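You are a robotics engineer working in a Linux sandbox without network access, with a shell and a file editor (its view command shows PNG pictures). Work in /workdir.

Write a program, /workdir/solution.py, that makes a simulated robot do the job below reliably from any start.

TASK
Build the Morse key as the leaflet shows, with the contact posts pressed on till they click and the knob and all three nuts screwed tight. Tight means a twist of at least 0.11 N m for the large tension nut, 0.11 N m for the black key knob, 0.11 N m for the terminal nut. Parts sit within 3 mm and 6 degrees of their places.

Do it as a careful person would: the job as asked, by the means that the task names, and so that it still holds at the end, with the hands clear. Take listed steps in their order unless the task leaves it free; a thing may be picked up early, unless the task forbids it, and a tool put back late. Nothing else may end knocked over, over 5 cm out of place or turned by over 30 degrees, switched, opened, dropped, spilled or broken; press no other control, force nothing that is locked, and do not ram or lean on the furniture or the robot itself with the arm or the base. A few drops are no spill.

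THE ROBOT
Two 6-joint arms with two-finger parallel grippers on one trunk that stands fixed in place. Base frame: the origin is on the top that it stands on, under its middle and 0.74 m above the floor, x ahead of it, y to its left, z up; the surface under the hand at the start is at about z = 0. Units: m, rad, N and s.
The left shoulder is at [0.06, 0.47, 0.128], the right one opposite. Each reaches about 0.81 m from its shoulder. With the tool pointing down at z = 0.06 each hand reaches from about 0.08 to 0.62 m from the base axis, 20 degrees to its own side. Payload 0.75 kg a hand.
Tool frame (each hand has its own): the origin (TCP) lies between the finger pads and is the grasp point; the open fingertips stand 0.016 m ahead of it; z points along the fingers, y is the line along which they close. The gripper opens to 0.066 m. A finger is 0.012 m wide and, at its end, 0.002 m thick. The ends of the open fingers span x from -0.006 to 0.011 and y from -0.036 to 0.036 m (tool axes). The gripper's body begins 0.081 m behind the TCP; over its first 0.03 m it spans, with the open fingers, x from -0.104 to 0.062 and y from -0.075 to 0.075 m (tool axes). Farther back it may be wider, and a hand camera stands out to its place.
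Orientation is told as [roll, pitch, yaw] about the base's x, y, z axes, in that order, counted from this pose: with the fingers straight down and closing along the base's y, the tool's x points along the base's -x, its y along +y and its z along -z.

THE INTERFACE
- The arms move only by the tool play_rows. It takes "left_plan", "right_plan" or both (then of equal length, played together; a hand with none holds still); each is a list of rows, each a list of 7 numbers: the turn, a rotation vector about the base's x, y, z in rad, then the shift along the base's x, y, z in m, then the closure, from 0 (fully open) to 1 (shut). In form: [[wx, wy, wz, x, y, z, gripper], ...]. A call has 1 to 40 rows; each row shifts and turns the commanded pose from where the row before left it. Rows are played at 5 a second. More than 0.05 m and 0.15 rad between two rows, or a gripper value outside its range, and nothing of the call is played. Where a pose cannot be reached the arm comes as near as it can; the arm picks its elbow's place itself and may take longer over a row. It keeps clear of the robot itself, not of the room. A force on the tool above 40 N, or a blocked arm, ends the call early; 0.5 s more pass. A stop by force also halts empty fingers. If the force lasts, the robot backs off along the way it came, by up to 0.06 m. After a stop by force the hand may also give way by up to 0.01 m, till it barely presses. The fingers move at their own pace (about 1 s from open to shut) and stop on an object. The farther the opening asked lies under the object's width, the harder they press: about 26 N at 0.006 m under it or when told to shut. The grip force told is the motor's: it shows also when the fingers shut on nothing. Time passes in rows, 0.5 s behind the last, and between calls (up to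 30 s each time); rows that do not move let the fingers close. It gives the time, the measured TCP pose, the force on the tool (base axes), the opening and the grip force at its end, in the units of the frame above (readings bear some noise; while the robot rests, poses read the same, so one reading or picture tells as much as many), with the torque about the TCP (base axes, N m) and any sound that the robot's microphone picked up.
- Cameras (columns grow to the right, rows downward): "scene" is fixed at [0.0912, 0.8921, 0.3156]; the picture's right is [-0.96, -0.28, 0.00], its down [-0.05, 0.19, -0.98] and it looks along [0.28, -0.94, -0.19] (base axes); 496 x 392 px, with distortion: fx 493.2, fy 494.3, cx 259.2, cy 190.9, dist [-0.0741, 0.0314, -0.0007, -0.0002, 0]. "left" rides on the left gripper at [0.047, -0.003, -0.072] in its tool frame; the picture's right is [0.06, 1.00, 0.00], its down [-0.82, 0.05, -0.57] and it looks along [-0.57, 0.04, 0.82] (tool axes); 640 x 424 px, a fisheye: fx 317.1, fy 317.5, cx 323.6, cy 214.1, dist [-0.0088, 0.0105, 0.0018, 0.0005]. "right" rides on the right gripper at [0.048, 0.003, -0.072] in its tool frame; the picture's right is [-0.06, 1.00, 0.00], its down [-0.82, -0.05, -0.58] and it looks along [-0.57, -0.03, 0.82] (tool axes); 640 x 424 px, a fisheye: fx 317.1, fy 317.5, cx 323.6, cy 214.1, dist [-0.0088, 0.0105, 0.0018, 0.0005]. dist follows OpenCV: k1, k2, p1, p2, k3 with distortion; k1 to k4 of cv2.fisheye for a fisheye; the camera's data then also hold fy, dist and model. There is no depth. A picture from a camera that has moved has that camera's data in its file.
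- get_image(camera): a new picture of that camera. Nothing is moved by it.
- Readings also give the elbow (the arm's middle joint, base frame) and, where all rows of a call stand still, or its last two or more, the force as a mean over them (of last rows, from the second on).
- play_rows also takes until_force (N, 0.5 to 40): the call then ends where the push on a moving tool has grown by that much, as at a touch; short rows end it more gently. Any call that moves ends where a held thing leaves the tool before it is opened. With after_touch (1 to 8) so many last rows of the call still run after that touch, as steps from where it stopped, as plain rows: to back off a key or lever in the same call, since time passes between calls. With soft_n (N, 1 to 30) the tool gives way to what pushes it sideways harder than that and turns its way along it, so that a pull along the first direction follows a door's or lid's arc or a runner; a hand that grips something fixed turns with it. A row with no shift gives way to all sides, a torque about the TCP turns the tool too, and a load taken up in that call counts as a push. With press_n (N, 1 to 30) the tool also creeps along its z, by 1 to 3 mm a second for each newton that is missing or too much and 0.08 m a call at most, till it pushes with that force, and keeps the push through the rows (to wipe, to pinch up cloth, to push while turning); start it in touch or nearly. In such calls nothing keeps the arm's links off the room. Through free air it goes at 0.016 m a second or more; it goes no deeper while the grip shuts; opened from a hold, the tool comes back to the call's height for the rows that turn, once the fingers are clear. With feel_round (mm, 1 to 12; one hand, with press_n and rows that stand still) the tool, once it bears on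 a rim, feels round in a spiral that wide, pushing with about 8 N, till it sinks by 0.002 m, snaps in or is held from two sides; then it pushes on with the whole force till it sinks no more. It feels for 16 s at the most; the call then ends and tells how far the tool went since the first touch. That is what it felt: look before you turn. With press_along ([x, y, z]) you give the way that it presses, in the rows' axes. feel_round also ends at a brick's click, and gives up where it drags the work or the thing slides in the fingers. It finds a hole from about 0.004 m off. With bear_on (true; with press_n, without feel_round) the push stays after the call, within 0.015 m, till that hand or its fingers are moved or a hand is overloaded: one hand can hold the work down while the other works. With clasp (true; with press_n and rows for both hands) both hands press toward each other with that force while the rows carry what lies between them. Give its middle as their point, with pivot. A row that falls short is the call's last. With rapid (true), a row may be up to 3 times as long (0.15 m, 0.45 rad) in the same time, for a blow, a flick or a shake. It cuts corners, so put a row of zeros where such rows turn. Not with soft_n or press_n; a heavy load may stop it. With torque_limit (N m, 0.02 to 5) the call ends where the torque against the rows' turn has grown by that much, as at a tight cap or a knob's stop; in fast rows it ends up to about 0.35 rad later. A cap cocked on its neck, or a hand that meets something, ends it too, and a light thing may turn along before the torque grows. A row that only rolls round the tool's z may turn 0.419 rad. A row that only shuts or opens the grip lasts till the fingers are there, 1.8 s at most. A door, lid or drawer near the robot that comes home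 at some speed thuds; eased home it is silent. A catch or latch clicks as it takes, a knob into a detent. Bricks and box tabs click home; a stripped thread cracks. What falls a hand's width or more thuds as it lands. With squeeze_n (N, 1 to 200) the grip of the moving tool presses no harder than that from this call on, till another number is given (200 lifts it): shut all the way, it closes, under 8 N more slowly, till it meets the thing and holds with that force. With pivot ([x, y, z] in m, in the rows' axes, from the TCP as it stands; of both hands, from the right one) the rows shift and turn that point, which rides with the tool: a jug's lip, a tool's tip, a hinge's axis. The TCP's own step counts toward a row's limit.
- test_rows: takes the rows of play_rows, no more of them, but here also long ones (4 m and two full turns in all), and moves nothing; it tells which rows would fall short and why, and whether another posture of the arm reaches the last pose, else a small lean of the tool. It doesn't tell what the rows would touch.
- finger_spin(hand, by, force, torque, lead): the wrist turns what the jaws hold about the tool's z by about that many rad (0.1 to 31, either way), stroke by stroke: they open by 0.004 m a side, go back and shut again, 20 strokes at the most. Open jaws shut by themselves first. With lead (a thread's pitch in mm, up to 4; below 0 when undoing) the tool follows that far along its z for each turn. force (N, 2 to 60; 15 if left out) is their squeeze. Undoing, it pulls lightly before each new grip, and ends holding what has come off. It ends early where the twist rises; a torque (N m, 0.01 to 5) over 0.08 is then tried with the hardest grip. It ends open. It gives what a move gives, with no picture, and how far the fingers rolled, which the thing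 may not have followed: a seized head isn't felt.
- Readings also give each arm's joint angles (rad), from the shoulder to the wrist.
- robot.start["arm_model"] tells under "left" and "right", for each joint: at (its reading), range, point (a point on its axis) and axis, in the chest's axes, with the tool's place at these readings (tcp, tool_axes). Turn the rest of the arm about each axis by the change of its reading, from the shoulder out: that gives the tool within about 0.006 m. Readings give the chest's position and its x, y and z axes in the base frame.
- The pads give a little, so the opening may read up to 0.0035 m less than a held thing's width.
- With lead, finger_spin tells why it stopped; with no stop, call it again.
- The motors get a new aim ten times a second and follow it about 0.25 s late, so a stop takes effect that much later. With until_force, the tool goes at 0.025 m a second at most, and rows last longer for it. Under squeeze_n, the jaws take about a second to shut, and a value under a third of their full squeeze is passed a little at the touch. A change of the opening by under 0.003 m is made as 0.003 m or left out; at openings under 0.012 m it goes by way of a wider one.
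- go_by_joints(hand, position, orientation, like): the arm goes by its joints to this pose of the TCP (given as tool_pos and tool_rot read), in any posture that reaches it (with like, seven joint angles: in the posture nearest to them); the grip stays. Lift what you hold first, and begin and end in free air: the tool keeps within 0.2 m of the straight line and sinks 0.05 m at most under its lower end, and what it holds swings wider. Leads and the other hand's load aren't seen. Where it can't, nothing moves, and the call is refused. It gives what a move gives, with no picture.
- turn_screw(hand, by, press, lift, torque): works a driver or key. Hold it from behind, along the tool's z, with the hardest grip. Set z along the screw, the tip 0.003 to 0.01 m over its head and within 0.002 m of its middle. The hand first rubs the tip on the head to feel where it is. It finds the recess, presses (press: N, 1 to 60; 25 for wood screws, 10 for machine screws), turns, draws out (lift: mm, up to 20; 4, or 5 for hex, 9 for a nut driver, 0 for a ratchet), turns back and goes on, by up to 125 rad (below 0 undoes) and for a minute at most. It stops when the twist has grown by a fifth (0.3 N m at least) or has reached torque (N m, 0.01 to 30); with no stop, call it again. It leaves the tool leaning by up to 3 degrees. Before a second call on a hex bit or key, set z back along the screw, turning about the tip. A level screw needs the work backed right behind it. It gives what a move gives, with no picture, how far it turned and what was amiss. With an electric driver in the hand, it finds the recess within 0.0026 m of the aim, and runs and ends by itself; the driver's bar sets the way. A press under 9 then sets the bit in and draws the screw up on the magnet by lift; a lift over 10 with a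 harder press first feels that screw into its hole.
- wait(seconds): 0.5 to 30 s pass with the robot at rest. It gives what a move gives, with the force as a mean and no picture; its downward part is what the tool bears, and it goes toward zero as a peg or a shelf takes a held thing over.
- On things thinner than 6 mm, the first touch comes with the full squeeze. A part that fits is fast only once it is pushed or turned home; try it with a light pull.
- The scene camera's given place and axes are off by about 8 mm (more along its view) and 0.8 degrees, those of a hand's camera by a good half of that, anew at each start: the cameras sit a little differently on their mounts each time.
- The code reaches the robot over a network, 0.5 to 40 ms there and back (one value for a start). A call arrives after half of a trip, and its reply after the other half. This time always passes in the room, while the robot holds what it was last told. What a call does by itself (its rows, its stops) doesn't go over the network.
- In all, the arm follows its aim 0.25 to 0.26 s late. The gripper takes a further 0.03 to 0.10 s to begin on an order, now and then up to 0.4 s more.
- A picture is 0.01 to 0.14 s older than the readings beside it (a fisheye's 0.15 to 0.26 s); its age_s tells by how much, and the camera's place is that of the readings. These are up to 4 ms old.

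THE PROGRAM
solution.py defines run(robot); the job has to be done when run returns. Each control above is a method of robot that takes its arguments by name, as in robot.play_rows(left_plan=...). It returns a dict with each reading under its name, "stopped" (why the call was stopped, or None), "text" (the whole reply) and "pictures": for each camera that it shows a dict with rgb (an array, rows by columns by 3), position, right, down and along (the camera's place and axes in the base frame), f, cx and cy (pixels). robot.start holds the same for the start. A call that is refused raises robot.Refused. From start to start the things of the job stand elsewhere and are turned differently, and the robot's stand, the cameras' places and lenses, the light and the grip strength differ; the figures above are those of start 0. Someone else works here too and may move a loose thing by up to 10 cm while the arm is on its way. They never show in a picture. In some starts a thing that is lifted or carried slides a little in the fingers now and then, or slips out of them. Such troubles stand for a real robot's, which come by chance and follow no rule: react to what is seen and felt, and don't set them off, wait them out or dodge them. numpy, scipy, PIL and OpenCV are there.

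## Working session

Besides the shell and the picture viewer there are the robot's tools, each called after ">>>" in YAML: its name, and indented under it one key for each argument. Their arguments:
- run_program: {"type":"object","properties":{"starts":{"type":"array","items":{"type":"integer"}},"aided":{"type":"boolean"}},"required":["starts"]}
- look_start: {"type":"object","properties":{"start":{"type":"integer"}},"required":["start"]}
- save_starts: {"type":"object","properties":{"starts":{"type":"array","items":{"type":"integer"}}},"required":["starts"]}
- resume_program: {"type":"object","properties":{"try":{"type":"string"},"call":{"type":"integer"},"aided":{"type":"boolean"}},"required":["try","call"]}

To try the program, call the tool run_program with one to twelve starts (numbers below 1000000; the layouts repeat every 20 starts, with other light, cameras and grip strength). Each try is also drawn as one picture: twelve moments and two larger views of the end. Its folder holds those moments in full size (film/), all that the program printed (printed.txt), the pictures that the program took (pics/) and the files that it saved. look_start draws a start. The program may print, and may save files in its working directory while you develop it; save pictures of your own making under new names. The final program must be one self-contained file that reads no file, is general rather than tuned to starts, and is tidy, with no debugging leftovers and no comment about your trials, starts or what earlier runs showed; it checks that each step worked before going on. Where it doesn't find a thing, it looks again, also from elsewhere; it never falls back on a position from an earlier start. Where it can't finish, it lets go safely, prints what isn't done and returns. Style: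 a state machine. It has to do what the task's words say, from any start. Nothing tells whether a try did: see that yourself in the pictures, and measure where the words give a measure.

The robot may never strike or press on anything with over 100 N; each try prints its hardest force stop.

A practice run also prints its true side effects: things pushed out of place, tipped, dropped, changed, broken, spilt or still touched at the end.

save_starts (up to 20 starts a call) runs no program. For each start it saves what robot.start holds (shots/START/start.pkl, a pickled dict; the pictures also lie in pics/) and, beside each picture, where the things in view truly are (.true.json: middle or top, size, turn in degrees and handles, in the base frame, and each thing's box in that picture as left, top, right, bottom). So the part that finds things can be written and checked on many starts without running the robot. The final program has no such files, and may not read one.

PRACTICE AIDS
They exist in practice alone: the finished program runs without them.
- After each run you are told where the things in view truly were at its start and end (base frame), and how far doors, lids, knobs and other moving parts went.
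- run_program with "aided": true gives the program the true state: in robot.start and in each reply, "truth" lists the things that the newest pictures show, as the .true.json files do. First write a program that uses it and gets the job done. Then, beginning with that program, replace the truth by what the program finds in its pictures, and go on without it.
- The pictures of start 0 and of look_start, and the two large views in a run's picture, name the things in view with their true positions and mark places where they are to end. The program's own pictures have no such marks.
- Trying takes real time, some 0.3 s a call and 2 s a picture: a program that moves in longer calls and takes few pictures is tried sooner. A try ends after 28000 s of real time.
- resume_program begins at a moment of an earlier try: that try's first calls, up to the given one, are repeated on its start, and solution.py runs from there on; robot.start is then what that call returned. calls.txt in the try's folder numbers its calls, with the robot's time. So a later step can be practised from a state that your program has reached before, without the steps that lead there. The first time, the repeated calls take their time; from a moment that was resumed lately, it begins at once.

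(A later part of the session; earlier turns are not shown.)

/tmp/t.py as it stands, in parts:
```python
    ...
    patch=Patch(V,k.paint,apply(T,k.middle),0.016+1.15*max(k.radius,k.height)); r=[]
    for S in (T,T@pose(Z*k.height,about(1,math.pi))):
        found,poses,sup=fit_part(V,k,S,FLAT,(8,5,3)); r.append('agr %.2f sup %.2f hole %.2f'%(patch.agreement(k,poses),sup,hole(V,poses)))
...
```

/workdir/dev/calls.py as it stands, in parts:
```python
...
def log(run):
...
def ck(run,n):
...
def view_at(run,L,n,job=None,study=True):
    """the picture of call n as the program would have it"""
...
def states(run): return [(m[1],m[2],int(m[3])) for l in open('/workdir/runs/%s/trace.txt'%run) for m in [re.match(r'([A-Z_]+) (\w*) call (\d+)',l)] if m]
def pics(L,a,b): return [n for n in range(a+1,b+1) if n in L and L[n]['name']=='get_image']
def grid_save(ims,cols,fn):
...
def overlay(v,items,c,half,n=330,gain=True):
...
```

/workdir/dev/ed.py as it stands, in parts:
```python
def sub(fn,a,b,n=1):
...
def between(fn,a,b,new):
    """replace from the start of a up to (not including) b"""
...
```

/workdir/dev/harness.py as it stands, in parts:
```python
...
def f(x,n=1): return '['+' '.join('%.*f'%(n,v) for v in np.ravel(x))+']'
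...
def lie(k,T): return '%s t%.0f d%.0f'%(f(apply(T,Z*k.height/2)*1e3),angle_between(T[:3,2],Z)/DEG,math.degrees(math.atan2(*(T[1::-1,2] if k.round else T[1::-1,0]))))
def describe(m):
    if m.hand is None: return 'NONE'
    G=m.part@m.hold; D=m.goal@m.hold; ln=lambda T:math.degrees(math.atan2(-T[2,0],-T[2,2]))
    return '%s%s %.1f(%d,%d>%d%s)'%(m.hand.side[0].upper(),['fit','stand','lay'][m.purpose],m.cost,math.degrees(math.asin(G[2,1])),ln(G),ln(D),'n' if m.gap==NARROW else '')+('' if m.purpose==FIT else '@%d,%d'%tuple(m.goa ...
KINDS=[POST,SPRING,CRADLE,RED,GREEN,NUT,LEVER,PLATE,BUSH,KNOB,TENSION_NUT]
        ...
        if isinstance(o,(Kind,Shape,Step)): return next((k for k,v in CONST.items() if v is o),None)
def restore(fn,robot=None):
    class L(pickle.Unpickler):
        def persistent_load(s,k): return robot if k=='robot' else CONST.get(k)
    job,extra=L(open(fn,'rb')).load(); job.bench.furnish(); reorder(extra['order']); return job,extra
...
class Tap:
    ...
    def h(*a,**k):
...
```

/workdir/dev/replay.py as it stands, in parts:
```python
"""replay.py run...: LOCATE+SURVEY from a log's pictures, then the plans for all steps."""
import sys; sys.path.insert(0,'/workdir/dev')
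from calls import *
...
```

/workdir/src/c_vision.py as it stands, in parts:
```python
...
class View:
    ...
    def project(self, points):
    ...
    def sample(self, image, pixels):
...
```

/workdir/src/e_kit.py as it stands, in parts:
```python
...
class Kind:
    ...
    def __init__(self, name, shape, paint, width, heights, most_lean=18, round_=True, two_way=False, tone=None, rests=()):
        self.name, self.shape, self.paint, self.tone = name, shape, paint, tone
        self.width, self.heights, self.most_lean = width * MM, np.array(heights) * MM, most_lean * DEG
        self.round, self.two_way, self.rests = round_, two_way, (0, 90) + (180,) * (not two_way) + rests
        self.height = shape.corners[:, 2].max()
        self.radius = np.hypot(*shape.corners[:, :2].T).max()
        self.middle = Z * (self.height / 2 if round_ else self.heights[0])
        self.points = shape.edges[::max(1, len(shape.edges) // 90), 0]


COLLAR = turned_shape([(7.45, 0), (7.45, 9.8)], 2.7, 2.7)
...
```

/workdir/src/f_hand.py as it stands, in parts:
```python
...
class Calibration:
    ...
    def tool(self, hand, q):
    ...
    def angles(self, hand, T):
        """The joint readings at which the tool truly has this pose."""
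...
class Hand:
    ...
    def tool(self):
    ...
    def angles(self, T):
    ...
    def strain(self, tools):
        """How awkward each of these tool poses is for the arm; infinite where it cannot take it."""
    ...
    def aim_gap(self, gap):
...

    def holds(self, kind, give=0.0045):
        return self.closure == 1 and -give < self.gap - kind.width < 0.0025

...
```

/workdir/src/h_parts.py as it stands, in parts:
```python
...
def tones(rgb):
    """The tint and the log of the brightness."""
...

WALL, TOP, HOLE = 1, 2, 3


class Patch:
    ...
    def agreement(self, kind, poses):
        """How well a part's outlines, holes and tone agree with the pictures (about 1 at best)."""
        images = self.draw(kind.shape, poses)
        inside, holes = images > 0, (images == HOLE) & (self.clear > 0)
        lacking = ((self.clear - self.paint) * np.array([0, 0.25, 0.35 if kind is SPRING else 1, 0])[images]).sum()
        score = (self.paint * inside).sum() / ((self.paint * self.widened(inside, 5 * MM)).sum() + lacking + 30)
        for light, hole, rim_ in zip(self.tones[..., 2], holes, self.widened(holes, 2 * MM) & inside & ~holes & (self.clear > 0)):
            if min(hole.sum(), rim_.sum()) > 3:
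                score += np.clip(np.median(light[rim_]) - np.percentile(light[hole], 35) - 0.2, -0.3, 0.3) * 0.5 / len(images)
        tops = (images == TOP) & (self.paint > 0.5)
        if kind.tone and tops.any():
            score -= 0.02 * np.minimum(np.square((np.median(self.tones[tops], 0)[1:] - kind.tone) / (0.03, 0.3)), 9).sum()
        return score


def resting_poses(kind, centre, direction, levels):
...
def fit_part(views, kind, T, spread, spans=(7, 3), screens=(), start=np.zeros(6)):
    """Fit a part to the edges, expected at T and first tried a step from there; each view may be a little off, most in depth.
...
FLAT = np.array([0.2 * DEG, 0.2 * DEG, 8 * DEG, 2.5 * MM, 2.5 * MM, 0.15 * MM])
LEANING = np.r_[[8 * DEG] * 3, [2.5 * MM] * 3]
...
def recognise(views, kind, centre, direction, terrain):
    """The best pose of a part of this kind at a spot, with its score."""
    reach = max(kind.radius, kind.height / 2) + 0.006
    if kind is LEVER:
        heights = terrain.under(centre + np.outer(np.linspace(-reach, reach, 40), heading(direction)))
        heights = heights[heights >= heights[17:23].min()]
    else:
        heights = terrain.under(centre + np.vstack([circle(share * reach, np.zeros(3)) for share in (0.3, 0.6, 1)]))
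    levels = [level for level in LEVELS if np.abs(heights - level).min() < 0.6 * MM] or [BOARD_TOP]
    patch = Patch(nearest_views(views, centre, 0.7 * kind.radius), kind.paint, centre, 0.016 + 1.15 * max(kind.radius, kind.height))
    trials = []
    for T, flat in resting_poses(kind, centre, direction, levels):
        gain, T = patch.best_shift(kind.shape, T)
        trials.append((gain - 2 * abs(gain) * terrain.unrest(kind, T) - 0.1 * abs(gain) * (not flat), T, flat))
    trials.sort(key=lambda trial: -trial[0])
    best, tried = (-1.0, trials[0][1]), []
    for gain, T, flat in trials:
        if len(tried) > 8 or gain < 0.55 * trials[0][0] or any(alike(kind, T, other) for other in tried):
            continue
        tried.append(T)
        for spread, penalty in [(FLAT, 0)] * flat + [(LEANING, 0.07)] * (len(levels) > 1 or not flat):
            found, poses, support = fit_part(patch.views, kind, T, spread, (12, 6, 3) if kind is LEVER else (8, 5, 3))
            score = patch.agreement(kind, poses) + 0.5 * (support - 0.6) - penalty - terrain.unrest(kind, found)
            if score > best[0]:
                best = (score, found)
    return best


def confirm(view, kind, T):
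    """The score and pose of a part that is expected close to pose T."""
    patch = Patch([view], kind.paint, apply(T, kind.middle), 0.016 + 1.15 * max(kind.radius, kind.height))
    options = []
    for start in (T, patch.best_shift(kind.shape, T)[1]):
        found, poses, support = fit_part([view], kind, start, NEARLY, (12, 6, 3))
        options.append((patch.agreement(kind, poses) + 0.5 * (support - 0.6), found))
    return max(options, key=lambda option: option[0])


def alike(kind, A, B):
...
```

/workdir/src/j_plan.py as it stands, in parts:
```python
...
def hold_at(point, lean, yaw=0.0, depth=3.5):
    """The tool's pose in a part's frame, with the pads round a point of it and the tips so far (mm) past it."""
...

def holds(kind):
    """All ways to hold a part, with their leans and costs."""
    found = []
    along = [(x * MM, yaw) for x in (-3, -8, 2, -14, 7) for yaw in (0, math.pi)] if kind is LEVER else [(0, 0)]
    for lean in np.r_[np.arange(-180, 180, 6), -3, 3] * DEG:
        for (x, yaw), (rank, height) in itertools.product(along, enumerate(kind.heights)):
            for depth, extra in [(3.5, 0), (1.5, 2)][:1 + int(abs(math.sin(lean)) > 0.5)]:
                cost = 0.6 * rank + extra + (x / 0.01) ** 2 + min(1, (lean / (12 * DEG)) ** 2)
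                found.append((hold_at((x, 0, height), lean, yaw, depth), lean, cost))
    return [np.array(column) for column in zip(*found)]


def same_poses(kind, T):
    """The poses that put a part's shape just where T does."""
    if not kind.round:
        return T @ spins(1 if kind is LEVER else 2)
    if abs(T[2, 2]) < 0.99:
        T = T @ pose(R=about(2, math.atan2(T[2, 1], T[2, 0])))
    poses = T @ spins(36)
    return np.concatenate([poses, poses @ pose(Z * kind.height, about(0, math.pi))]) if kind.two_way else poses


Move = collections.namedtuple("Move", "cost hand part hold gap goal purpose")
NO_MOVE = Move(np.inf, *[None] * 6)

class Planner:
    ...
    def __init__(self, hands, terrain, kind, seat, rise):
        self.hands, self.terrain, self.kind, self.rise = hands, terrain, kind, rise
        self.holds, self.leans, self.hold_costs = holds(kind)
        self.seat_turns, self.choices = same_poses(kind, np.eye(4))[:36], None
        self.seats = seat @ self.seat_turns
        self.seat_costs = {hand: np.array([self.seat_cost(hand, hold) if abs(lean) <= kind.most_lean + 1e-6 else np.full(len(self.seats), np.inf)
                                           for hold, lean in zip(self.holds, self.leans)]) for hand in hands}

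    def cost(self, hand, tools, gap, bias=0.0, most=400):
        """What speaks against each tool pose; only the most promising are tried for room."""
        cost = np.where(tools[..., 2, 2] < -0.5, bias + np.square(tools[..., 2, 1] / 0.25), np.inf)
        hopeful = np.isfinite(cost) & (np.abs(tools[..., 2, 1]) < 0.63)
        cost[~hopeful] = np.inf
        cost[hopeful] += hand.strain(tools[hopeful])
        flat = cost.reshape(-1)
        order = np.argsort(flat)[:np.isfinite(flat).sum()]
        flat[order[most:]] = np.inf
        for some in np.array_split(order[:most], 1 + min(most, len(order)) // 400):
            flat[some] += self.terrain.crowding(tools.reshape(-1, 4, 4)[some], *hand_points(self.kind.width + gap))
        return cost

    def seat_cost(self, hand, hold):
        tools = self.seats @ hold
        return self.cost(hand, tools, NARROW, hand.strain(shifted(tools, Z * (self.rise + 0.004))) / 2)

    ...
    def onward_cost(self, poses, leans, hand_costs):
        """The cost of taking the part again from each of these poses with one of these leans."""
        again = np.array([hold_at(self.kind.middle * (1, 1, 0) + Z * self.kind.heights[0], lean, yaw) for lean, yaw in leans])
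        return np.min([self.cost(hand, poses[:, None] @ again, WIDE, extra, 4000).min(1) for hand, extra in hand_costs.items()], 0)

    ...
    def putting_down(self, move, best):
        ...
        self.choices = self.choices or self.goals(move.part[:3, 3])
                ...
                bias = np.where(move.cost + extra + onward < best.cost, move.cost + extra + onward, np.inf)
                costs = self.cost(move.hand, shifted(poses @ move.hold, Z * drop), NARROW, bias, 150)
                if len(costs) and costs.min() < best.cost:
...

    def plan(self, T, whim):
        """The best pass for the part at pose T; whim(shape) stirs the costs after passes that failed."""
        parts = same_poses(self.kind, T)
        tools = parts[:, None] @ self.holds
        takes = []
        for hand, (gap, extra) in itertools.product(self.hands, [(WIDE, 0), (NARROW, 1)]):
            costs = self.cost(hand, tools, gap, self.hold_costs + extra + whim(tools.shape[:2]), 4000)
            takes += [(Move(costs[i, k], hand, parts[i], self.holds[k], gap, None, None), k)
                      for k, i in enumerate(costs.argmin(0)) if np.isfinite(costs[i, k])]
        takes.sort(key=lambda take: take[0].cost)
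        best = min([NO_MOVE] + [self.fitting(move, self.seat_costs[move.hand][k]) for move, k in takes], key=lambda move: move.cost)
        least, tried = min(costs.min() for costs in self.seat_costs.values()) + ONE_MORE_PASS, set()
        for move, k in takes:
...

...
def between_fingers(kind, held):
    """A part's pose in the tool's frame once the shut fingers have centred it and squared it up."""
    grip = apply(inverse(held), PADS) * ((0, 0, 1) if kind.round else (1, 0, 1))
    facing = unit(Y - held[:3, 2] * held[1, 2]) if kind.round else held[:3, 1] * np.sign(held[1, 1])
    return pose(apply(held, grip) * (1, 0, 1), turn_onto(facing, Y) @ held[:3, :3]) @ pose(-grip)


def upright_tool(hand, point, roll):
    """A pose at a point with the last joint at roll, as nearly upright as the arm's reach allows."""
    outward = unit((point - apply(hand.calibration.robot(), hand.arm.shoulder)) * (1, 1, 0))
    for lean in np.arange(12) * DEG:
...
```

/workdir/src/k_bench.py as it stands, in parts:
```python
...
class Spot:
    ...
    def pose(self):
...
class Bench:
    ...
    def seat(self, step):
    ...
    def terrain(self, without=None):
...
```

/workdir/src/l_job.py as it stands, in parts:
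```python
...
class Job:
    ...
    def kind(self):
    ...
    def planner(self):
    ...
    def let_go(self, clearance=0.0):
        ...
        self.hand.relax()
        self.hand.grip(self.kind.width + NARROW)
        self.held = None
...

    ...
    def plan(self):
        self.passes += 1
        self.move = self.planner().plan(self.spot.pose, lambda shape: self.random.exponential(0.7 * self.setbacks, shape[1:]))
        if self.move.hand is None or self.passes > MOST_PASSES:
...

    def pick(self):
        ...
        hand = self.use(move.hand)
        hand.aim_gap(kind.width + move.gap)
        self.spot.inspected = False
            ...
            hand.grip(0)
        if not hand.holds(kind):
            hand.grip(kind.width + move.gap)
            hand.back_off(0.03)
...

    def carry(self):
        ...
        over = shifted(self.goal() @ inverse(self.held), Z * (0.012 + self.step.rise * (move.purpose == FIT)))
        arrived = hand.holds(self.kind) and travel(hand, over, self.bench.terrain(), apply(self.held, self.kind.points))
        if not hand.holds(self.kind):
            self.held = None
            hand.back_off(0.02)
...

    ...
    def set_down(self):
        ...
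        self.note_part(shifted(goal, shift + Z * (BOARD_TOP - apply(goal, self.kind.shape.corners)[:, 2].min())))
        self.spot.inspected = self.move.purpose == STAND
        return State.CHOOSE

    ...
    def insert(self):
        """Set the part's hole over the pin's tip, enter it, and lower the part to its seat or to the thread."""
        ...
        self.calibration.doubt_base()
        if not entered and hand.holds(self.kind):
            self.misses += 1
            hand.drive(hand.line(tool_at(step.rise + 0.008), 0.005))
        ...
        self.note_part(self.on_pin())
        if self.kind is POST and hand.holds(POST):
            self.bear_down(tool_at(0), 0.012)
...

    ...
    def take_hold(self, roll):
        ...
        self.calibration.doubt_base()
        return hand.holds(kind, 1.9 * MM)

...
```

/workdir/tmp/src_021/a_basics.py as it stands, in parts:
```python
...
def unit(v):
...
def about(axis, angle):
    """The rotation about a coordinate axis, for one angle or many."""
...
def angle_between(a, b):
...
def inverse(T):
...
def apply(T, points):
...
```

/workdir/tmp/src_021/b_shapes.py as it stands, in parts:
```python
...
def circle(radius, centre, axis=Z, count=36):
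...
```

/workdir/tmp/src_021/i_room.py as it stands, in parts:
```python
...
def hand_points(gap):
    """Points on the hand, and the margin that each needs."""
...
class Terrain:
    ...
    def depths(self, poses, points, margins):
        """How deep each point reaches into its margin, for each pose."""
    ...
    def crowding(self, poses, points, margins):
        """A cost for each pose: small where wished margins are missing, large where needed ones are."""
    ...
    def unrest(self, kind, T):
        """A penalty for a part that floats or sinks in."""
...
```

```bash
cd /workdir; cp -r src tmp/src_023; cat dev/ed.py dev/replay.py; python - <<'E'
import sys; sys.path.insert(0,'/workdir/dev')
from ed import *
# --- the post's two ends
sub('e','''        self.points = shape.edges[::max(1, len(shape.edges) // 90), 0]
''','''        self.points = shape.edges[::max(1, len(shape.edges) // 90), 0]
        self.end_for_end = pose(Z * self.height, about(0, math.pi))
''')
sub('j','poses @ pose(Z * kind.height, about(0, math.pi))]','poses @ kind.end_for_end]')
sub('h','''WALL, TOP, HOLE = 1, 2, 3
''','''def hollowness(view, T):
    """How much darker than its rim the end of a post shows in the middle, if that end faces the camera."""
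    if unit(T[:3, 3] - view.camera[:3, 3]) @ T[:3, 2] < 0.3:
        return 0.0
    rings = np.array([apply(T, circle(radius * MM, 0 * Z, count=16)) for radius in (0.8, 1.8, 2.6, 5.2)])
    light = tones(view.sample(view.rgb, view.project(rings)))[..., 2]
    return np.percentile(light[-1], 30) - np.sort(light[:-1], None)[:10].mean()


WALL, TOP, HOLE = 1, 2, 3
''')
sub('h','''/ (0.03, 0.3)), 9).sum()
''','''/ (0.03, 0.3)), 9).sum()
        if kind is POST:
            score -= 0.5 * np.clip(max(hollowness(view, T @ kind.end_for_end) for view, T in zip(self.views, poses)) - 0.15, 0, 1)
''')
between('h','''    best, tried = (-1.0, trials[0][1]), []''','''def confirm''','''
    def fits_from(T, flat):
        for spread, penalty in [(FLAT, 0)] * flat + [(LEANING, 0.07)] * (len(levels) > 1 or not flat):
            found, poses, support = fit_part(patch.views, kind, T, spread, (12, 6, 3) if kind is LEVER else (8, 5, 3))
            yield patch.agreement(kind, poses) + 0.5 * (support - 0.6) - penalty - terrain.unrest(kind, found), found, spread is FLAT

    fits, tried = [(-1.0, trials[0][1], False)], []
    for gain, T, flat in trials:
        if len(tried) < 9 and gain >= 0.55 * trials[0][0] and not any(alike(kind, T, other) for other in tried):
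            tried.append(T)
            fits += fits_from(T, flat)
    if kind is POST:
        _, T, flat = max(fits, key=lambda fit: fit[0])
        fits += [*fits_from(T, flat), *fits_from(T @ kind.end_for_end, flat)]
    return max(fits, key=lambda fit: fit[0])[:2]


''')
E
sed -n '/^def recognise/,/^def confirm/p' src/h_parts.py
```

```text
def sub(fn,a,b,n=1):
    fn=fn if '/' in fn else __import__('glob').glob('/workdir/src/%s_*.py'%fn)[0]
    s=open(fn).read(); assert s.count(a)>=1,(fn,a); open(fn,'w').write(s.replace(a,b) if n==0 else s.replace(a,b,n))
def between(fn,a,b,new):
    """replace from the start of a up to (not including) b"""
    fn=fn if '/' in fn else __import__('glob').glob('/workdir/src/%s_*.py'%fn)[0]
    s=open(fn).read(); i=s.index(a); j=s.index(b,i+1) if b else len(s); open(fn,'w').write(s[:i]+new+s[j:])
"""replay.py run...: LOCATE+SURVEY from a log's pictures, then the plans for all steps."""
import sys; sys.path.insert(0,'/workdir/dev')
from calls import *
class Replay:
    class Refused(Exception): pass
    def __init__(s,run,first=0):
        s.run,s.L=run,log(run); s.P=pics(s.L,first,99999); s.start=dict(s.L[0]['r']); s.truth=[]
        s.start['pictures']={c:dict(p,rgb=np.zeros((424,640,3),np.uint8)) for c,p in s.start['pictures'].items()}
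    def play_rows(s,**kw): return dict([s.L[m]['r'] for m in range(s.P[0],-1,-1) if s.L[m]['name']!='get_image'][0],stopped=None)
    def get_image(s,camera):
        n=s.P.pop(0); side,p=picture(s.run,s.L,n); assert side==camera; s.truth+=s.L[n]['r'].get('truth',[]); return dict(pictures={side:p},text='')
def surveyed(run):
    R=Replay(run); job=Job(R)
    while job.state is not State.CHOOSE: job.advance()
    kit=[np.array([*t['centre'][:2],0]) for t in R.truth if 'board' in t['name']][0]
    return job,[dict(t,centre=np.array(t['centre'])-kit) for t in R.truth if t['name'] in [k.name for k in KINDS]]
def plans(job,TR,show=5):
    b=job.bench; found=b.assign([s.kind for s in STEPS]); n=0
    for s in b.spots:
        if s not in found: print('   extra',short(s.kind),'%.2f'%s.fits[s.kind][0],f(s.centre*1e3,0))
    for step,spot in zip(STEPS,found):
        k=step.kind
        if spot is None: print('   MISSING',k.name); b.fitted.append(step); continue
        near=min(TR,key=lambda t:norm((t['centre']-spot.centre)[:2])); e=(apply(spot.pose,Z*k.height/2)-near['centre'])*1e3; tl=angle_between(spot.pose[:3,2],Z)/DEG; tt=near['tilt']
        if k.two_way: tl,tt=min(tl,180-tl),min(tt,180-tt)
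        note='' if k.name==near['name'] and norm(e)<3.5 and abs(tl-tt)<9 else ' BAD %s %s tilt %d/%d'%(near['name'],e.round(1),tl,tt)
        pl=Planner(job.hands,b.terrain(spot),k,b.seat(step),step.rise); T=spot.pose; txt=[]; worst=0
        for _ in range(5):
            m=pl.plan(T,np.zeros); txt.append(describe(m)); n+=1
            if m.hand is None or m.purpose==FIT: break
            T=m.goal.copy(); T[2,3]-=(apply(T,k.shape.corners)[:,2].min()-.01)
        if note or len(txt)>2 or m.cost>show or (k is not POST and len(txt)>1 and float(txt[0].split()[1].split('(')[0])>20): print('   %-6s'%short(k),f(spot.centre[:2]*1e3,0),'t%d'%tl,' '.join(txt),note)
        b.spots.remove(spot); b.fitted.append(step)
    print('   passes',n)
if __name__=='__main__':
    for run in sys.argv[1:]:
        job,TR=surveyed(run); print(run,len(job.bench.spots),'spots',len(job.bench.clutter),'robot',f(job.calibration.numbers[:2]*1e3,0)); plans(job,TR,9)
def recognise(views, kind, centre, direction, terrain):
    """The best pose of a part of this kind at a spot, with its score."""
    reach = max(kind.radius, kind.height / 2) + 0.006
    if kind is LEVER:
        heights = terrain.under(centre + np.outer(np.linspace(-reach, reach, 40), heading(direction)))
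        heights = heights[heights >= heights[17:23].min()]
    else:
        heights = terrain.under(centre + np.vstack([circle(share * reach, np.zeros(3)) for share in (0.3, 0.6, 1)]))
    levels = [level for level in LEVELS if np.abs(heights - level).min() < 0.6 * MM] or [BOARD_TOP]
    patch = Patch(nearest_views(views, centre, 0.7 * kind.radius), kind.paint, centre, 0.016 + 1.15 * max(kind.radius, kind.height))
    trials = []
    for T, flat in resting_poses(kind, centre, direction, levels):
        gain, T = patch.best_shift(kind.shape, T)
        trials.append((gain - 2 * abs(gain) * terrain.unrest(kind, T) - 0.1 * abs(gain) * (not flat), T, flat))
    trials.sort(key=lambda trial: -trial[0])

    def fits_from(T, flat):
        for spread, penalty in [(FLAT, 0)] * flat + [(LEANING, 0.07)] * (len(levels) > 1 or not flat):
            found, poses, support = fit_part(patch.views, kind, T, spread, (12, 6, 3) if kind is LEVER else (8, 5, 3))
            yield patch.agreement(kind, poses) + 0.5 * (support - 0.6) - penalty - terrain.unrest(kind, found), found, spread is FLAT

    fits, tried = [(-1.0, trials[0][1], False)], []
    for gain, T, flat in trials:
        if len(tried) < 9 and gain >= 0.55 * trials[0][0] and not any(alike(kind, T, other) for other in tried):
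            tried.append(T)
            fits += fits_from(T, flat)
    if kind is POST:
        _, T, flat = max(fits, key=lambda fit: fit[0])
        fits += [*fits_from(T, flat), *fits_from(T @ kind.end_for_end, flat)]
    return max(fits, key=lambda fit: fit[0])[:2]


def confirm(view, kind, T):
```

```bash
cd /workdir; python - <<'E'
import sys; sys.path.insert(0,'/workdir/dev')
from ed import *
between('j','def holds(kind):','def same_poses','''def holds(kind):
    """All ways to hold a part, with their leans, widths and costs; a short, stiff one may also be taken by its ends."""
    found = []
    along = [(x * MM, yaw) for x in (-3, -8, 2, -14, 7) for yaw in (0, math.pi)] if kind is LEVER else [(0, 0)]
    for lean in np.r_[np.arange(-180, 180, 6), -3, 3] * DEG:
        for (x, yaw), (rank, height) in itertools.product(along, enumerate(kind.heights)):
            for depth, extra in [(3.5, 0), (1.5, 2)][:1 + int(abs(math.sin(lean)) > 0.5)]:
                cost = 0.6 * rank + extra + (x / 0.01) ** 2 + min(1, (lean / (12 * DEG)) ** 2)
                found.append((hold_at((x, 0, height), lean, yaw, depth), lean, kind.width, cost))
    if kind in (POST, RED, GREEN, NUT, BUSH, TENSION_NUT):
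        for yaw, (depth, extra) in itertools.product((-math.pi / 2, math.pi / 2), [(3.5, 4), (2, 6)]):
            hold = pose(kind.middle, about(1, -math.pi / 2)) @ hold_at(0 * X, 0, yaw, depth)
            found.append((hold, math.pi / 2, kind.height, extra))
    return [np.array(column) for column in zip(*found)]


''')
sub('j','"cost hand part hold gap goal purpose")\nNO_MOVE = Move(np.inf, *[None] * 6)','"cost hand part hold width gap goal purpose")\nNO_MOVE = Move(np.inf, *[None] * 7)')
sub('j','self.holds, self.leans, self.hold_costs = holds(kind)','self.holds, self.leans, self.widths, self.hold_costs = holds(kind)')
sub('j','def cost(self, hand, tools, gap, bias=0.0, most=400):','def cost(self, hand, tools, opening, bias=0.0, most=400):')
sub('j','*hand_points(self.kind.width + gap))','*hand_points(opening))')
sub('j','return self.cost(hand, tools, NARROW, hand.strain','return self.cost(hand, tools, self.kind.width + NARROW, hand.strain')
sub('j','''        return np.min([self.cost(hand, poses[:, None] @ again, WIDE, extra, 4000).min(1) for hand, extra in hand_costs.items()], 0)''',
'''        return np.min([self.cost(hand, poses[:, None] @ again, self.kind.width + WIDE, extra, 4000).min(1)
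                       for hand, extra in hand_costs.items()], 0)''')
sub('j','Z * drop), NARROW, bias, 150)','Z * drop), move.width + NARROW, bias, 150)')
between('j','''        tools = parts[:, None] @ self.holds''','''        takes.sort(''','''        takes = []
        for hand, width, (gap, extra) in itertools.product(self.hands, np.unique(self.widths), [(WIDE, 0), (NARROW, 1)]):
            some = np.flatnonzero(self.widths == width)
            bias = self.hold_costs[some] + extra + whim(len(some))
            costs = self.cost(hand, parts[:, None] @ self.holds[some], width + gap, bias, 4000)
            takes += [(Move(cost.min(), hand, parts[cost.argmin()], self.holds[k], width, gap, None, None), k)
                      for k, cost in zip(some, costs.T) if np.isfinite(cost.min())]
''')
sub('j','whim(shape) stirs','whim(count) stirs')
between('j','''    grip = apply(inverse(held), PADS) *''','''    return pose(apply(held, grip)''','''    grip = apply(inverse(held), PADS) * ((0, 0, 1) if kind.round else (1, 0, 1))
    if not kind.round:
        facing = held[:3, 1] * np.sign(held[1, 1])
    elif abs(held[1, 2]) > 0.7:
        grip, facing = kind.middle, held[:3, 2] * np.sign(held[1, 2])
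    else:
        facing = unit(Y - held[:3, 2] * held[1, 2])
''')
sub('f','''    def holds(self, kind, give=0.0045):
        return self.closure == 1 and -give < self.gap - kind.width < 0.0025''','''    def holds(self, width, give=0.0045):
        return self.closure == 1 and -give < self.gap - width < 0.0025''')
sub('l','self.hand.grip(self.kind.width + NARROW)','self.hand.grip(self.move.width + NARROW)')
sub('l','lambda shape: self.random.exponential(0.7 * self.setbacks, shape[1:])','lambda count: self.random.exponential(0.7 * self.setbacks, count)')
sub('l','hand.aim_gap(kind.width + move.gap)','hand.aim_gap(move.width + move.gap)')
sub('l','''        if not hand.holds(kind):
            hand.grip(kind.width + move.gap)''','''        if not hand.holds(move.width):
            hand.grip(move.width + move.gap)''')
sub('l','arrived = hand.holds(self.kind) and','arrived = hand.holds(move.width) and')
sub('l','''        if not hand.holds(self.kind):
            self.held = None''','''        if not hand.holds(move.width):
            self.held = None''')
sub('l','if not entered and hand.holds(self.kind)','if not entered and hand.holds(self.kind.width)')
sub('l','hand.holds(POST)','hand.holds(POST.width)')
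sub('l','hand.holds(kind, 1.9 * MM)','hand.holds(kind.width, 1.9 * MM)')
sub('l','and hand.holds(self.kind):\n            by','and hand.holds(self.kind.width):\n            by')
sub('l','self.spot.inspected = self.move.purpose == STAND','self.spot.inspected = self.move.purpose == STAND and not self.setbacks')
sub('dev/harness.py',"""'n' if m.gap==NARROW else '')""","""('n' if m.gap==NARROW else '')+('E' if abs(m.hold[2,1])>.7 else ''))""")
E
grep -n "holds(" src/*.py; (python dev/replay.py 023_start26 023_start21 023_start25 023_start28 023_start32 023_start31 > tmp/r1.txt 2>&1 &) ; python dev/ends.py 023; sed -i "s/for S in (T,T@/for S in (T,T@/" /tmp/t.py; python /tmp/t.py | awk '{ if ($3+0.5*$5 < $10+0.5*$12+0.06 || $14>0.1) print }'; sleep 100; cat tmp/r1.txt
```

```text
src/f_hand.py:262:    def holds(self, width, give=0.0045):
src/j_plan.py:19:def holds(kind):
src/j_plan.py:54:        self.holds, self.leans, self.widths, self.hold_costs = holds(kind)
src/l_job.py:229:        if not hand.holds(move.width):
src/l_job.py:242:        arrived = hand.holds(move.width) and travel(hand, over, self.bench.terrain(), apply(self.held, self.kind.points))
src/l_job.py:243:        if not hand.holds(move.width):
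src/l_job.py:292:        if not entered and hand.holds(self.kind.width):
src/l_job.py:301:        if self.kind is POST and hand.holds(POST.width):
src/l_job.py:384:        return hand.holds(kind.width, 1.9 * MM)
src/l_job.py:405:        while hand.q[5] < STROKE - 0.1 and not (seated or hand.stopped) and hand.holds(self.kind.width):
1 agr 0.86 sup 0.50 hole -0.10 | agr 0.87 sup 0.45 hole 0.90   <<
16 agr 0.80 sup 0.57 hole -0.08 | agr 0.84 sup 0.71 hole 0.00   <<
23 agr 0.82 sup 0.73 hole 0.31 | agr 0.81 sup 0.66 hole 0.00 
33 agr 0.78 sup 0.45 hole -0.23 | agr 0.93 sup 0.55 hole 0.89   <<
39 agr 0.75 sup 0.63 hole -0.14 | agr 0.81 sup 0.70 hole 0.00   <<
43 agr 0.86 sup 0.67 hole 0.04 | agr 0.86 sup 0.58 hole -0.10 
45 agr 0.87 sup 0.54 hole 0.00 | agr 0.85 sup 0.51 hole -0.08 Traceback (most recent call last):
  File "/workdir/dev/ends.py", line 13, in <module>
    for run,a,V,T,sc in collect(runs):
                        ~~~~~~~^^^^^^
  File "/workdir/dev/ends.py", line 6, in collect
    for name,a,job,views,T in cases(run):
                              ~~~~~^^^^^
  File "/workdir/dev/reviews.py", line 15, in cases
    job,ex=load('/workdir/runs/%s/ck/%04d_INSPECT.pkl'%(run,a)); job.bench=bench_of(job)
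           ~~~~^^^^^^^^^^^^^^^^^^^^^^^^^^^^^^^^^^^^^^^^^^^^^^^^
  File "/workdir/dev/reviews.py", line 10, in load
    return L(open(fn,'rb')).load()
           ~~~~~~~~~~~~~~~~~~~~~^^
TypeError: Move.__new__() missing 1 required positional argument: 'purpose'
```

```bash
cd /workdir; python - <<'E'
import sys; sys.path.insert(0,'/workdir/dev')
from ed import *
between('h','''    if kind is POST:
        _, T, flat''','def confirm','''    if kind is not POST:
        return max(fits, key=lambda fit: fit[0])[:2]
    _, T, flat = max(fits, key=lambda fit: fit[0])
    ends = [max(fits_from(start, flat), key=lambda fit: fit[0]) for start in (T, T @ kind.end_for_end)]
    return max(ends, key=lambda fit: fit[0] + 0.2 * np.clip(max(hollowness(view, fit[1]) for view in patch.views), 0, 1))[:2]


''')
sub('dev/harness.py','''def restore(fn,robot=None):
    class L(pickle.Unpickler):''','''class OldMove:
    def __new__(c,*a): return Move(*(a if len(a)==8 else a[:4]+(None,)+a[4:]))
class Loader(pickle.Unpickler):
    def find_class(s,m,n): return OldMove if n=='Move' else super().find_class(m,n)
def restore(fn,robot=None):
    class L(Loader):''')
sub('dev/reviews.py','class L(pickle.Unpickler)','class L(Loader)')
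E
python dev/ends.py 023;  python /tmp/t.py | awk '{ if ($3+0.5*$5 < $10+0.5*$12+0.06 || $14>0.1) print }'; cat tmp/r1.txt
```

```text
54
43 agr 0.86 sup 0.67 hole 0.04 | agr 0.86 sup 0.58 hole -0.10 
45 agr 0.87 sup 0.54 hole 0.00 | agr 0.85 sup 0.51 hole -0.08 
```

```bash
cd /workdir; cat > /tmp/t2.py <<'E'
import sys; sys.path.insert(0,'/workdir/dev')
from calls import *
for d in sorted(glob.glob('/workdir/runs/023_*')):
    run=os.path.basename(d); L=log(run); S=states(run); out=[]
    if '26' in run: continue
    for (st,name,a),(_,_,b) in zip(S,S[1:]):
        if st!='PICK' or name!='post': continue
        job,_=restore(d+'/ck/%04d_PICK.pkl'%a); n=pics(L,a,b)[0]; v,_=view_at(run,L,n,job)
        s,T=confirm(v,POST,job.move.part); out.append('%d t%d %.2f/%.2f'%(a,angle_between(T[:3,2],Z)/DEG,s,hollowness(v,T@POST.end_for_end)))
    print(run[9:],'; '.join(out))
E
python /tmp/t2.py; cat tmp/r1.txt
```

```text
21 325 t89 0.95/0.00; 349 t90 0.87/0.00; 368 t0 0.41/0.88; 432 t90 0.94/-0.14; 448 t0 0.87/-0.21; 493 t89 0.87/0.00; 507 t0 0.88/-0.22
22 34 t90 0.88/0.00; 49 t0 0.80/0.14; 104 t90 0.82/0.00; 122 t90 0.84/0.00; 138 t0 0.87/0.13
23 34 t90 0.83/0.00; 53 t90 0.84/0.00; 69 t0 0.91/0.10; 96 t90 0.86/0.00; 109 t0 0.89/0.02
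24 34 t90 0.89/0.00; 53 t90 0.92/0.00; 97 t89 0.93/0.00; 114 t0 0.79/-0.04; 146 t90 0.90/0.00; 168 t90 0.83/0.00; 182 t0 0.80/0.06
25 34 t143 0.97/0.00; 57 t90 0.82/0.00; 76 t0 0.89/-0.01; 106 t90 0.75/0.00; 126 t90 0.89/0.00; 141 t0 0.89/0.20
27 35 t89 0.82/0.00; 50 t0 0.54/0.52; 143 t0 0.26/1.11; 238 t0 0.68/0.20; 308 t89 0.86/0.00; 325 t0 0.83/-0.12; 354 t90 0.84/0.00; 370 t0 0.81/-0.05
28 34 t90 0.80/0.00; 57 t90 0.81/0.00; 71 t0 0.87/0.08; 109 t90 0.97/0.00; 125 t90 0.88/0.00; 150 t90 0.84/-0.34; 163 t0 0.85/0.27
29 34 t90 0.65/0.00; 49 t0 0.88/-0.02; 88 t90 0.91/0.00; 102 t0 0.88/-0.04
30 35 t90 0.89/0.00; 56 t90 0.86/0.00; 69 t0 0.89/0.08; 97 t89 0.88/0.00; 110 t90 0.89/0.00; 131 t0 0.83/0.03
31 35 t143 0.79/0.00; 54 t90 0.81/0.00; 71 t0 0.81/0.02; 105 t90 0.85/0.00; 130 t90 0.80/0.00; 152 t0 0.83/0.19
32 35 t90 1.00/0.00; 54 t90 0.83/0.00; 68 t0 0.85/0.00; 102 t90 0.84/-0.43; 115 t0 0.85/0.10
```

```bash
cd /workdir; python - <<'E'
import sys; sys.path.insert(0,'/workdir/dev')
from ed import *
between('h','''        if kind is POST:
            score -= 0.5 * np.clip''','        return score','')
between('h','''    return max(options, key=lambda option: option[0])


def alike''','def alike','''    score, found = max(options, key=lambda option: option[0])
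    reversed_ = kind is POST and hollowness(view, fit_part([view], kind, found @ kind.end_for_end, NEARLY, (12, 6, 3))[0]) > 0.55
    return 0.0 if reversed_ else score, found


''')
E
sed -i 's/hollowness(v,T@POST.end_for_end)/hollowness(v,fit_part([v],POST,T@POST.end_for_end,NEARLY,(12,6,3))[0])/' /tmp/t2.py; python /tmp/t2.py | sed 's/[0-9]* t[0-9]* [0-9.]*\/-\?0.[01][0-9];\?//g'; python dev/ends.py 023;  python /tmp/t.py | awk '{ if ($3+0.5*$5 < $10+0.5*$12+0.06 || $14>0.1) print }'; cat tmp/r1.txt
```

```text
21   368 t0 0.00/1.01;    
22     
23     
24       
25      
27  50 t0 0.00/0.57; 143 t0 0.00/1.18; 238 t0 0.70/0.25;    
28       163 t0 0.91/0.25
29    
30      
31      152 t0 0.84/0.23
32     
54
1 agr 0.90 sup 0.51 hole -0.10 | agr 0.86 sup 0.45 hole 0.89   <<
43 agr 0.86 sup 0.67 hole 0.04 | agr 0.86 sup 0.58 hole -0.10 
45 agr 0.87 sup 0.54 hole 0.00 | agr 0.85 sup 0.51 hole -0.08 
023_start26 13 spots 1 robot [-312 69]
   post   [150 67] t90 Llay 35.3(0,-9>0E)@94,120 Rstand 10.0(0,-42>48)@0,90 Rfit 0.0(0,0>0) 
   nut    [-159 153] t90 Llay 18.3(0,-11>-12)@-50,86 Rstand 9.9(0,-42>48)@-112,120 Rfit 0.0(0,0>0) 
   passes 19
023_start21 13 spots 1 robot [-322 68]
   post   [152 87] t90 Llay 24.8(-9,23>24n)@36,125 Lstand 10.8(0,-36>54)@-28,90 Rfit 0.0(0,0>0) 
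   passes 18
023_start25 13 spots 1 robot [-317 68]
   post   [149 -123] t143 Rlay 43.4(-5,0>53)@-66,-120 Rstand 9.9(0,-42>48)@84,-90 Rfit 0.3(0,-3>-3) 
   post   [171 -57] t143 Rlay 20.7(-17,14>-42)@10,-120 Rstand 10.7(0,-36>54)@56,-90 Rfit 0.0(0,0>0)  BAD contact post [-0.   1.7  2.9] tilt 143/90
   passes 18
023_start28 13 spots 1 robot [-316 -30]
   post   [161 75] t89 Llay 23.9(0,-20>0E)@36,155 Lstand 11.1(0,-30>59)@112,210 Lfit 0.1(0,0>0) 
   spring [-129 249] t89 Lstand 12.7(0,-36>54)@-112,180 Lfit 1.0(0,0>0)  BAD coil spring [-3.6  3.9 -4.2] tilt 89/0
   tnut   [-155 54] t90 Llay 18.1(0,-5>-6)@-89,86 Lstand 9.5(0,48>-42)@-84,90 Lfit 0.0(0,0>0) 
   passes 19
023_start32 14 spots 1 robot [-371 -81]
   extra spring 0.36 [-211 353 7]
   post   [77 76] t89 Llay 18.6(0,24>24)@-8,84 Lstand 9.9(0,-42>48)@0,90 Lfit 0.3(0,0>0) 
   spring [-33 333] t89 Lstand 33.0(-9,41>-48)@28,210 Lfit 1.0(0,0>0) 
   green  [52 312] t89 Llay 24.4(9,-12>-12n)@51,270 Lstand 10.6(0,-36>54)@84,240 Lfit 0.0(0,0>0) 
   passes 21
023_start31 13 spots 1 robot [-313 67]
   post   [159 200] t143 Llay 20.2(0,29>-24)@-19,185 Rstand 11.1(0,-36>54)@0,90 Rfit 0.3(0,6>6) 
   post   [98 128] t90 Llay 18.7(0,-11>-12)@-47,84 Rstand 10.0(0,-42>48)@0,90 Rfit 0.1(0,0>0) 
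   passes 19
```

```bash
cd /workdir; cat > dev/why.py <<'E'
"""why.py run ckpt: plan from a checkpoint and tell what the pick's cost is made of."""
import sys; sys.path.insert(0,'/workdir/dev')
from calls import *
def why(job,m):
    ter=job.bench.terrain(job.spot); G=(m.part@m.hold)[None]; P,M=hand_points(m.width+m.gap)
    print(describe(m),'strain %.1f crowd %.1f'%(m.hand.strain(G)[0],ter.crowding(G,P,M)[0]),'q',f(m.hand.angles(G[0]),2),'tip',f(apply(G[0],FINGERTIPS)*1e3))
    for k in (0,1):
        D=ter.depths(G,P,M+k)[0]
        for i in np.argsort(-D)[:3]:
            if D[i]>0: print('   need' if k==0 else '   wish',f(P[i]*1e3,0),'at',f(apply(G[0],P[i])*1e3),'by %.1f'%(D[i]*1e3))
if __name__=='__main__':
    job,_=ck(sys.argv[1],int(sys.argv[2])); print(lie(job.kind,job.spot.pose),'leaflet',f(job.bench.leaflet[:2,3]*1e3)); pl=job.planner()
    why(job,pl.plan(job.spot.pose,np.zeros))
E
python dev/why.py 023_start26 35; grep -m3 'review\|confirm' runs/023_start26/trace.txt;  python dev/why.py 023_start25 34
```

```text
[149.3 67.2 7.0] t90 d80 leaflet [168.5 -1.3]
Llay 36.9(0,-9>0E)@94,120 strain 11.1 crowd 2.0 q [-0.94 1.07 0.52 0.19 1.38 2.40] tip [151.3 66.8 5.3]
   wish [-3 16 13] at [142.1 52.4 7.3] by 4.5
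   wish [-3 18 13] at [141.8 50.3 7.3] by 4.5
   wish [67 -16 -70] at [201.2 74.4 101.1] by 3.2
   review True post 0.94 nut 0.73 spring 0.69 bush 0.55 [149.3 67.2 7.0] t90 d80 true [150 68 7] t90 y-10
   confirm 0.97 [149.0 69.5 7.0] t90 d80 by [-0.3 2.3 -0.0] true [150 68 7] t90 y-10
   review True post 0.94 nut 0.70 spring 0.66 bush 0.56 knob 0.47 [149.4 67.3 7.0] t90 d81 true [150 68 7] t90 y-10
[148.6 -121.6 9.8] t143 d40 leaflet [183.5 -3.5]
Rlay 42.5(-5,0>53)@-66,-120 strain 0.0 crowd 19.4 q [0.63 0.55 1.45 -0.07 1.06 -0.08] tip [147.3 -123.0 9.9]
   need [8 14 16] at [133.8 -117.8 8.4] by 2.4
   need [3 14 16] at [137.1 -114.0 8.5] by 2.3
   need [-2 14 16] at [140.5 -110.2 8.5] by 2.3
   wish [-110 -24 -100] at [230.4 -46.6 128.7] by 5.2
   wish [8 14 16] at [133.8 -117.8 8.4] by 3.4
   wish [3 14 16] at [137.1 -114.0 8.5] by 3.3
```

```bash
cd /workdir; cat > /tmp/t3.py <<'E'
import sys; sys.path.insert(0,'/workdir/dev')
from calls import *
ims=[]
for run,a in (('023_start30',1284),('023_start24',1098),('023_start28',983)):
    L=log(run); job,ex=restore('/workdir/runs/%s/ck/%04d_INSERT.pkl'%(run,a)); v,_=view_at(run,L,a,job); h=job.hand; T=h.tool@job.held
    print(run,'held in tool',f(apply(job.held,Z*.0185)*1e3),f(job.held[:3,2],2),'planned',f(apply(inverse(job.move.hold),Z*.0185)*1e3))
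    ims+=[overlay(v,[],apply(T,KNOB.middle),.03,360),overlay(v,[(KNOB.shape,T),(LEVER_WITH_PLATE.shape,job.bench.seat(LEVER_STEP))],apply(T,KNOB.middle),.03,360)]
grid_save(ims[::2]+ims[1::2],3,'tmp/a.png')
E
python /tmp/t3.py; awk '/^INSPECT knob/,/^INSERT knob call 1296/' runs/023_start30/trace.txt | cut -c1-150
```

```text
023_start30 held in tool [1.9 0.0 11.0] [-0.11 0.00 -0.99] planned [1.7 0.0 12.5]
023_start24 held in tool [2.6 -0.0 12.1] [-0.01 -0.00 -1.00] planned [1.5 0.0 12.5]
023_start28 held in tool [1.2 -0.1 12.2] [-0.04 0.01 -1.00] planned [1.6 0.0 12.5]
INSPECT knob call 1268 sim 1581 real 3195 cpu 64
   #1271 reg True [-0.0 -0.2 -0.0 0.3 -0.5 0.4] base [-2.5 8.2 4.5]
   #1273 reg True [-0.2 -0.1 -0.0 -0.8 0.9 1.5] base [-2.5 8.8 4.5]
   review True knob 0.86 [-11.4 -241.4 24.2] t0 d122 true [-11 -241 24] t0 y120
PLAN knob call 1273 sim 1596 real 3213 cpu 64
   plan Rfit 0.3(0,5>6)
PICK knob call 1273 sim 1596 real 3213 cpu 64
   #1275 reg True [-0.0 -0.0 -0.0 0.1 -0.2 0.1] base [-2.4 8.8 4.5]
   confirm 0.80 [-10.9 -241.4 24.3] t0 d175 by [0.5 -0.0 0.1] true [-11 -241 24] t0 y120
   settle 4 [-0.0 0.3 -0.3 0.2 0.5 -0.7]
   grip 26.5 32.7
CARRY knob call 1282 sim 1607 real 3227 cpu 65
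   held 0.64 [0.1 0.7 0.3 0.0 -0.0 -1.0] gap 26.5 [-71.9 3.5 99.6] t1 d29 true [-70 5 99] t0 y145
   #1284 reg True [0.1 -0.2 -0.1 0.4 0.4 -0.9] base [-2.1 8.6 4.5]
   lever [0.1 -0.1 -0.6 -0.4 -0.3 -0.1] true [-10 8 60] t0 y-87
INSERT knob call 1284 sim 1610 real 3232 cpu 65
   settle 2 [-0.1 0.2 0.1 -0.2 0.7 -0.4]
   held 0.63 [-0.2 -0.1 -0.4 0.1 0.0 -0.2] gap 26.5 [-72.2 4.1 89.4] t0 d-43 true [-71 5 89] t1 y145
   #1289 reg True [-0.0 -0.0 -0.0 -0.2 0.0 -0.1] base [-2.0 8.5 4.4]
   lever [0.2 -0.3 -0.7 -0.2 -0.4 -0.1] true [-10 8 60] t0 y-87
   settle 2 [-0.1 0.2 -0.2 0.4 0.5 0.7]
    push [-0 -0 -2] [-0.2 0.1 -0.1] F [8.4, 16.4, 1.6]
   lower 2 [0.4 -0.3 0.2 0.0 0.4 3.1] F [8.4, 16.4, 1.6] 
   held 0.64 [0.5 0.4 -0.0 0.1 -0.0 -0.2] gap 26.5 [-71.5 3.1 95.7] t0 d167 true [-70 4 96] t1 y144
   #1296 reg True [0.0 0.0 -0.1 0.2 -0.2 0.0] base [-1.8 8.2 4.3]
   lever [-0.1 -0.1 -0.5 -0.5 -0.2 -0.1] true [-10 8 60] t0 y-87
   SETBACK the black key knob did not go onto its pin
INSERT knob call 1296 sim 1620 real 3257 cpu 65
```

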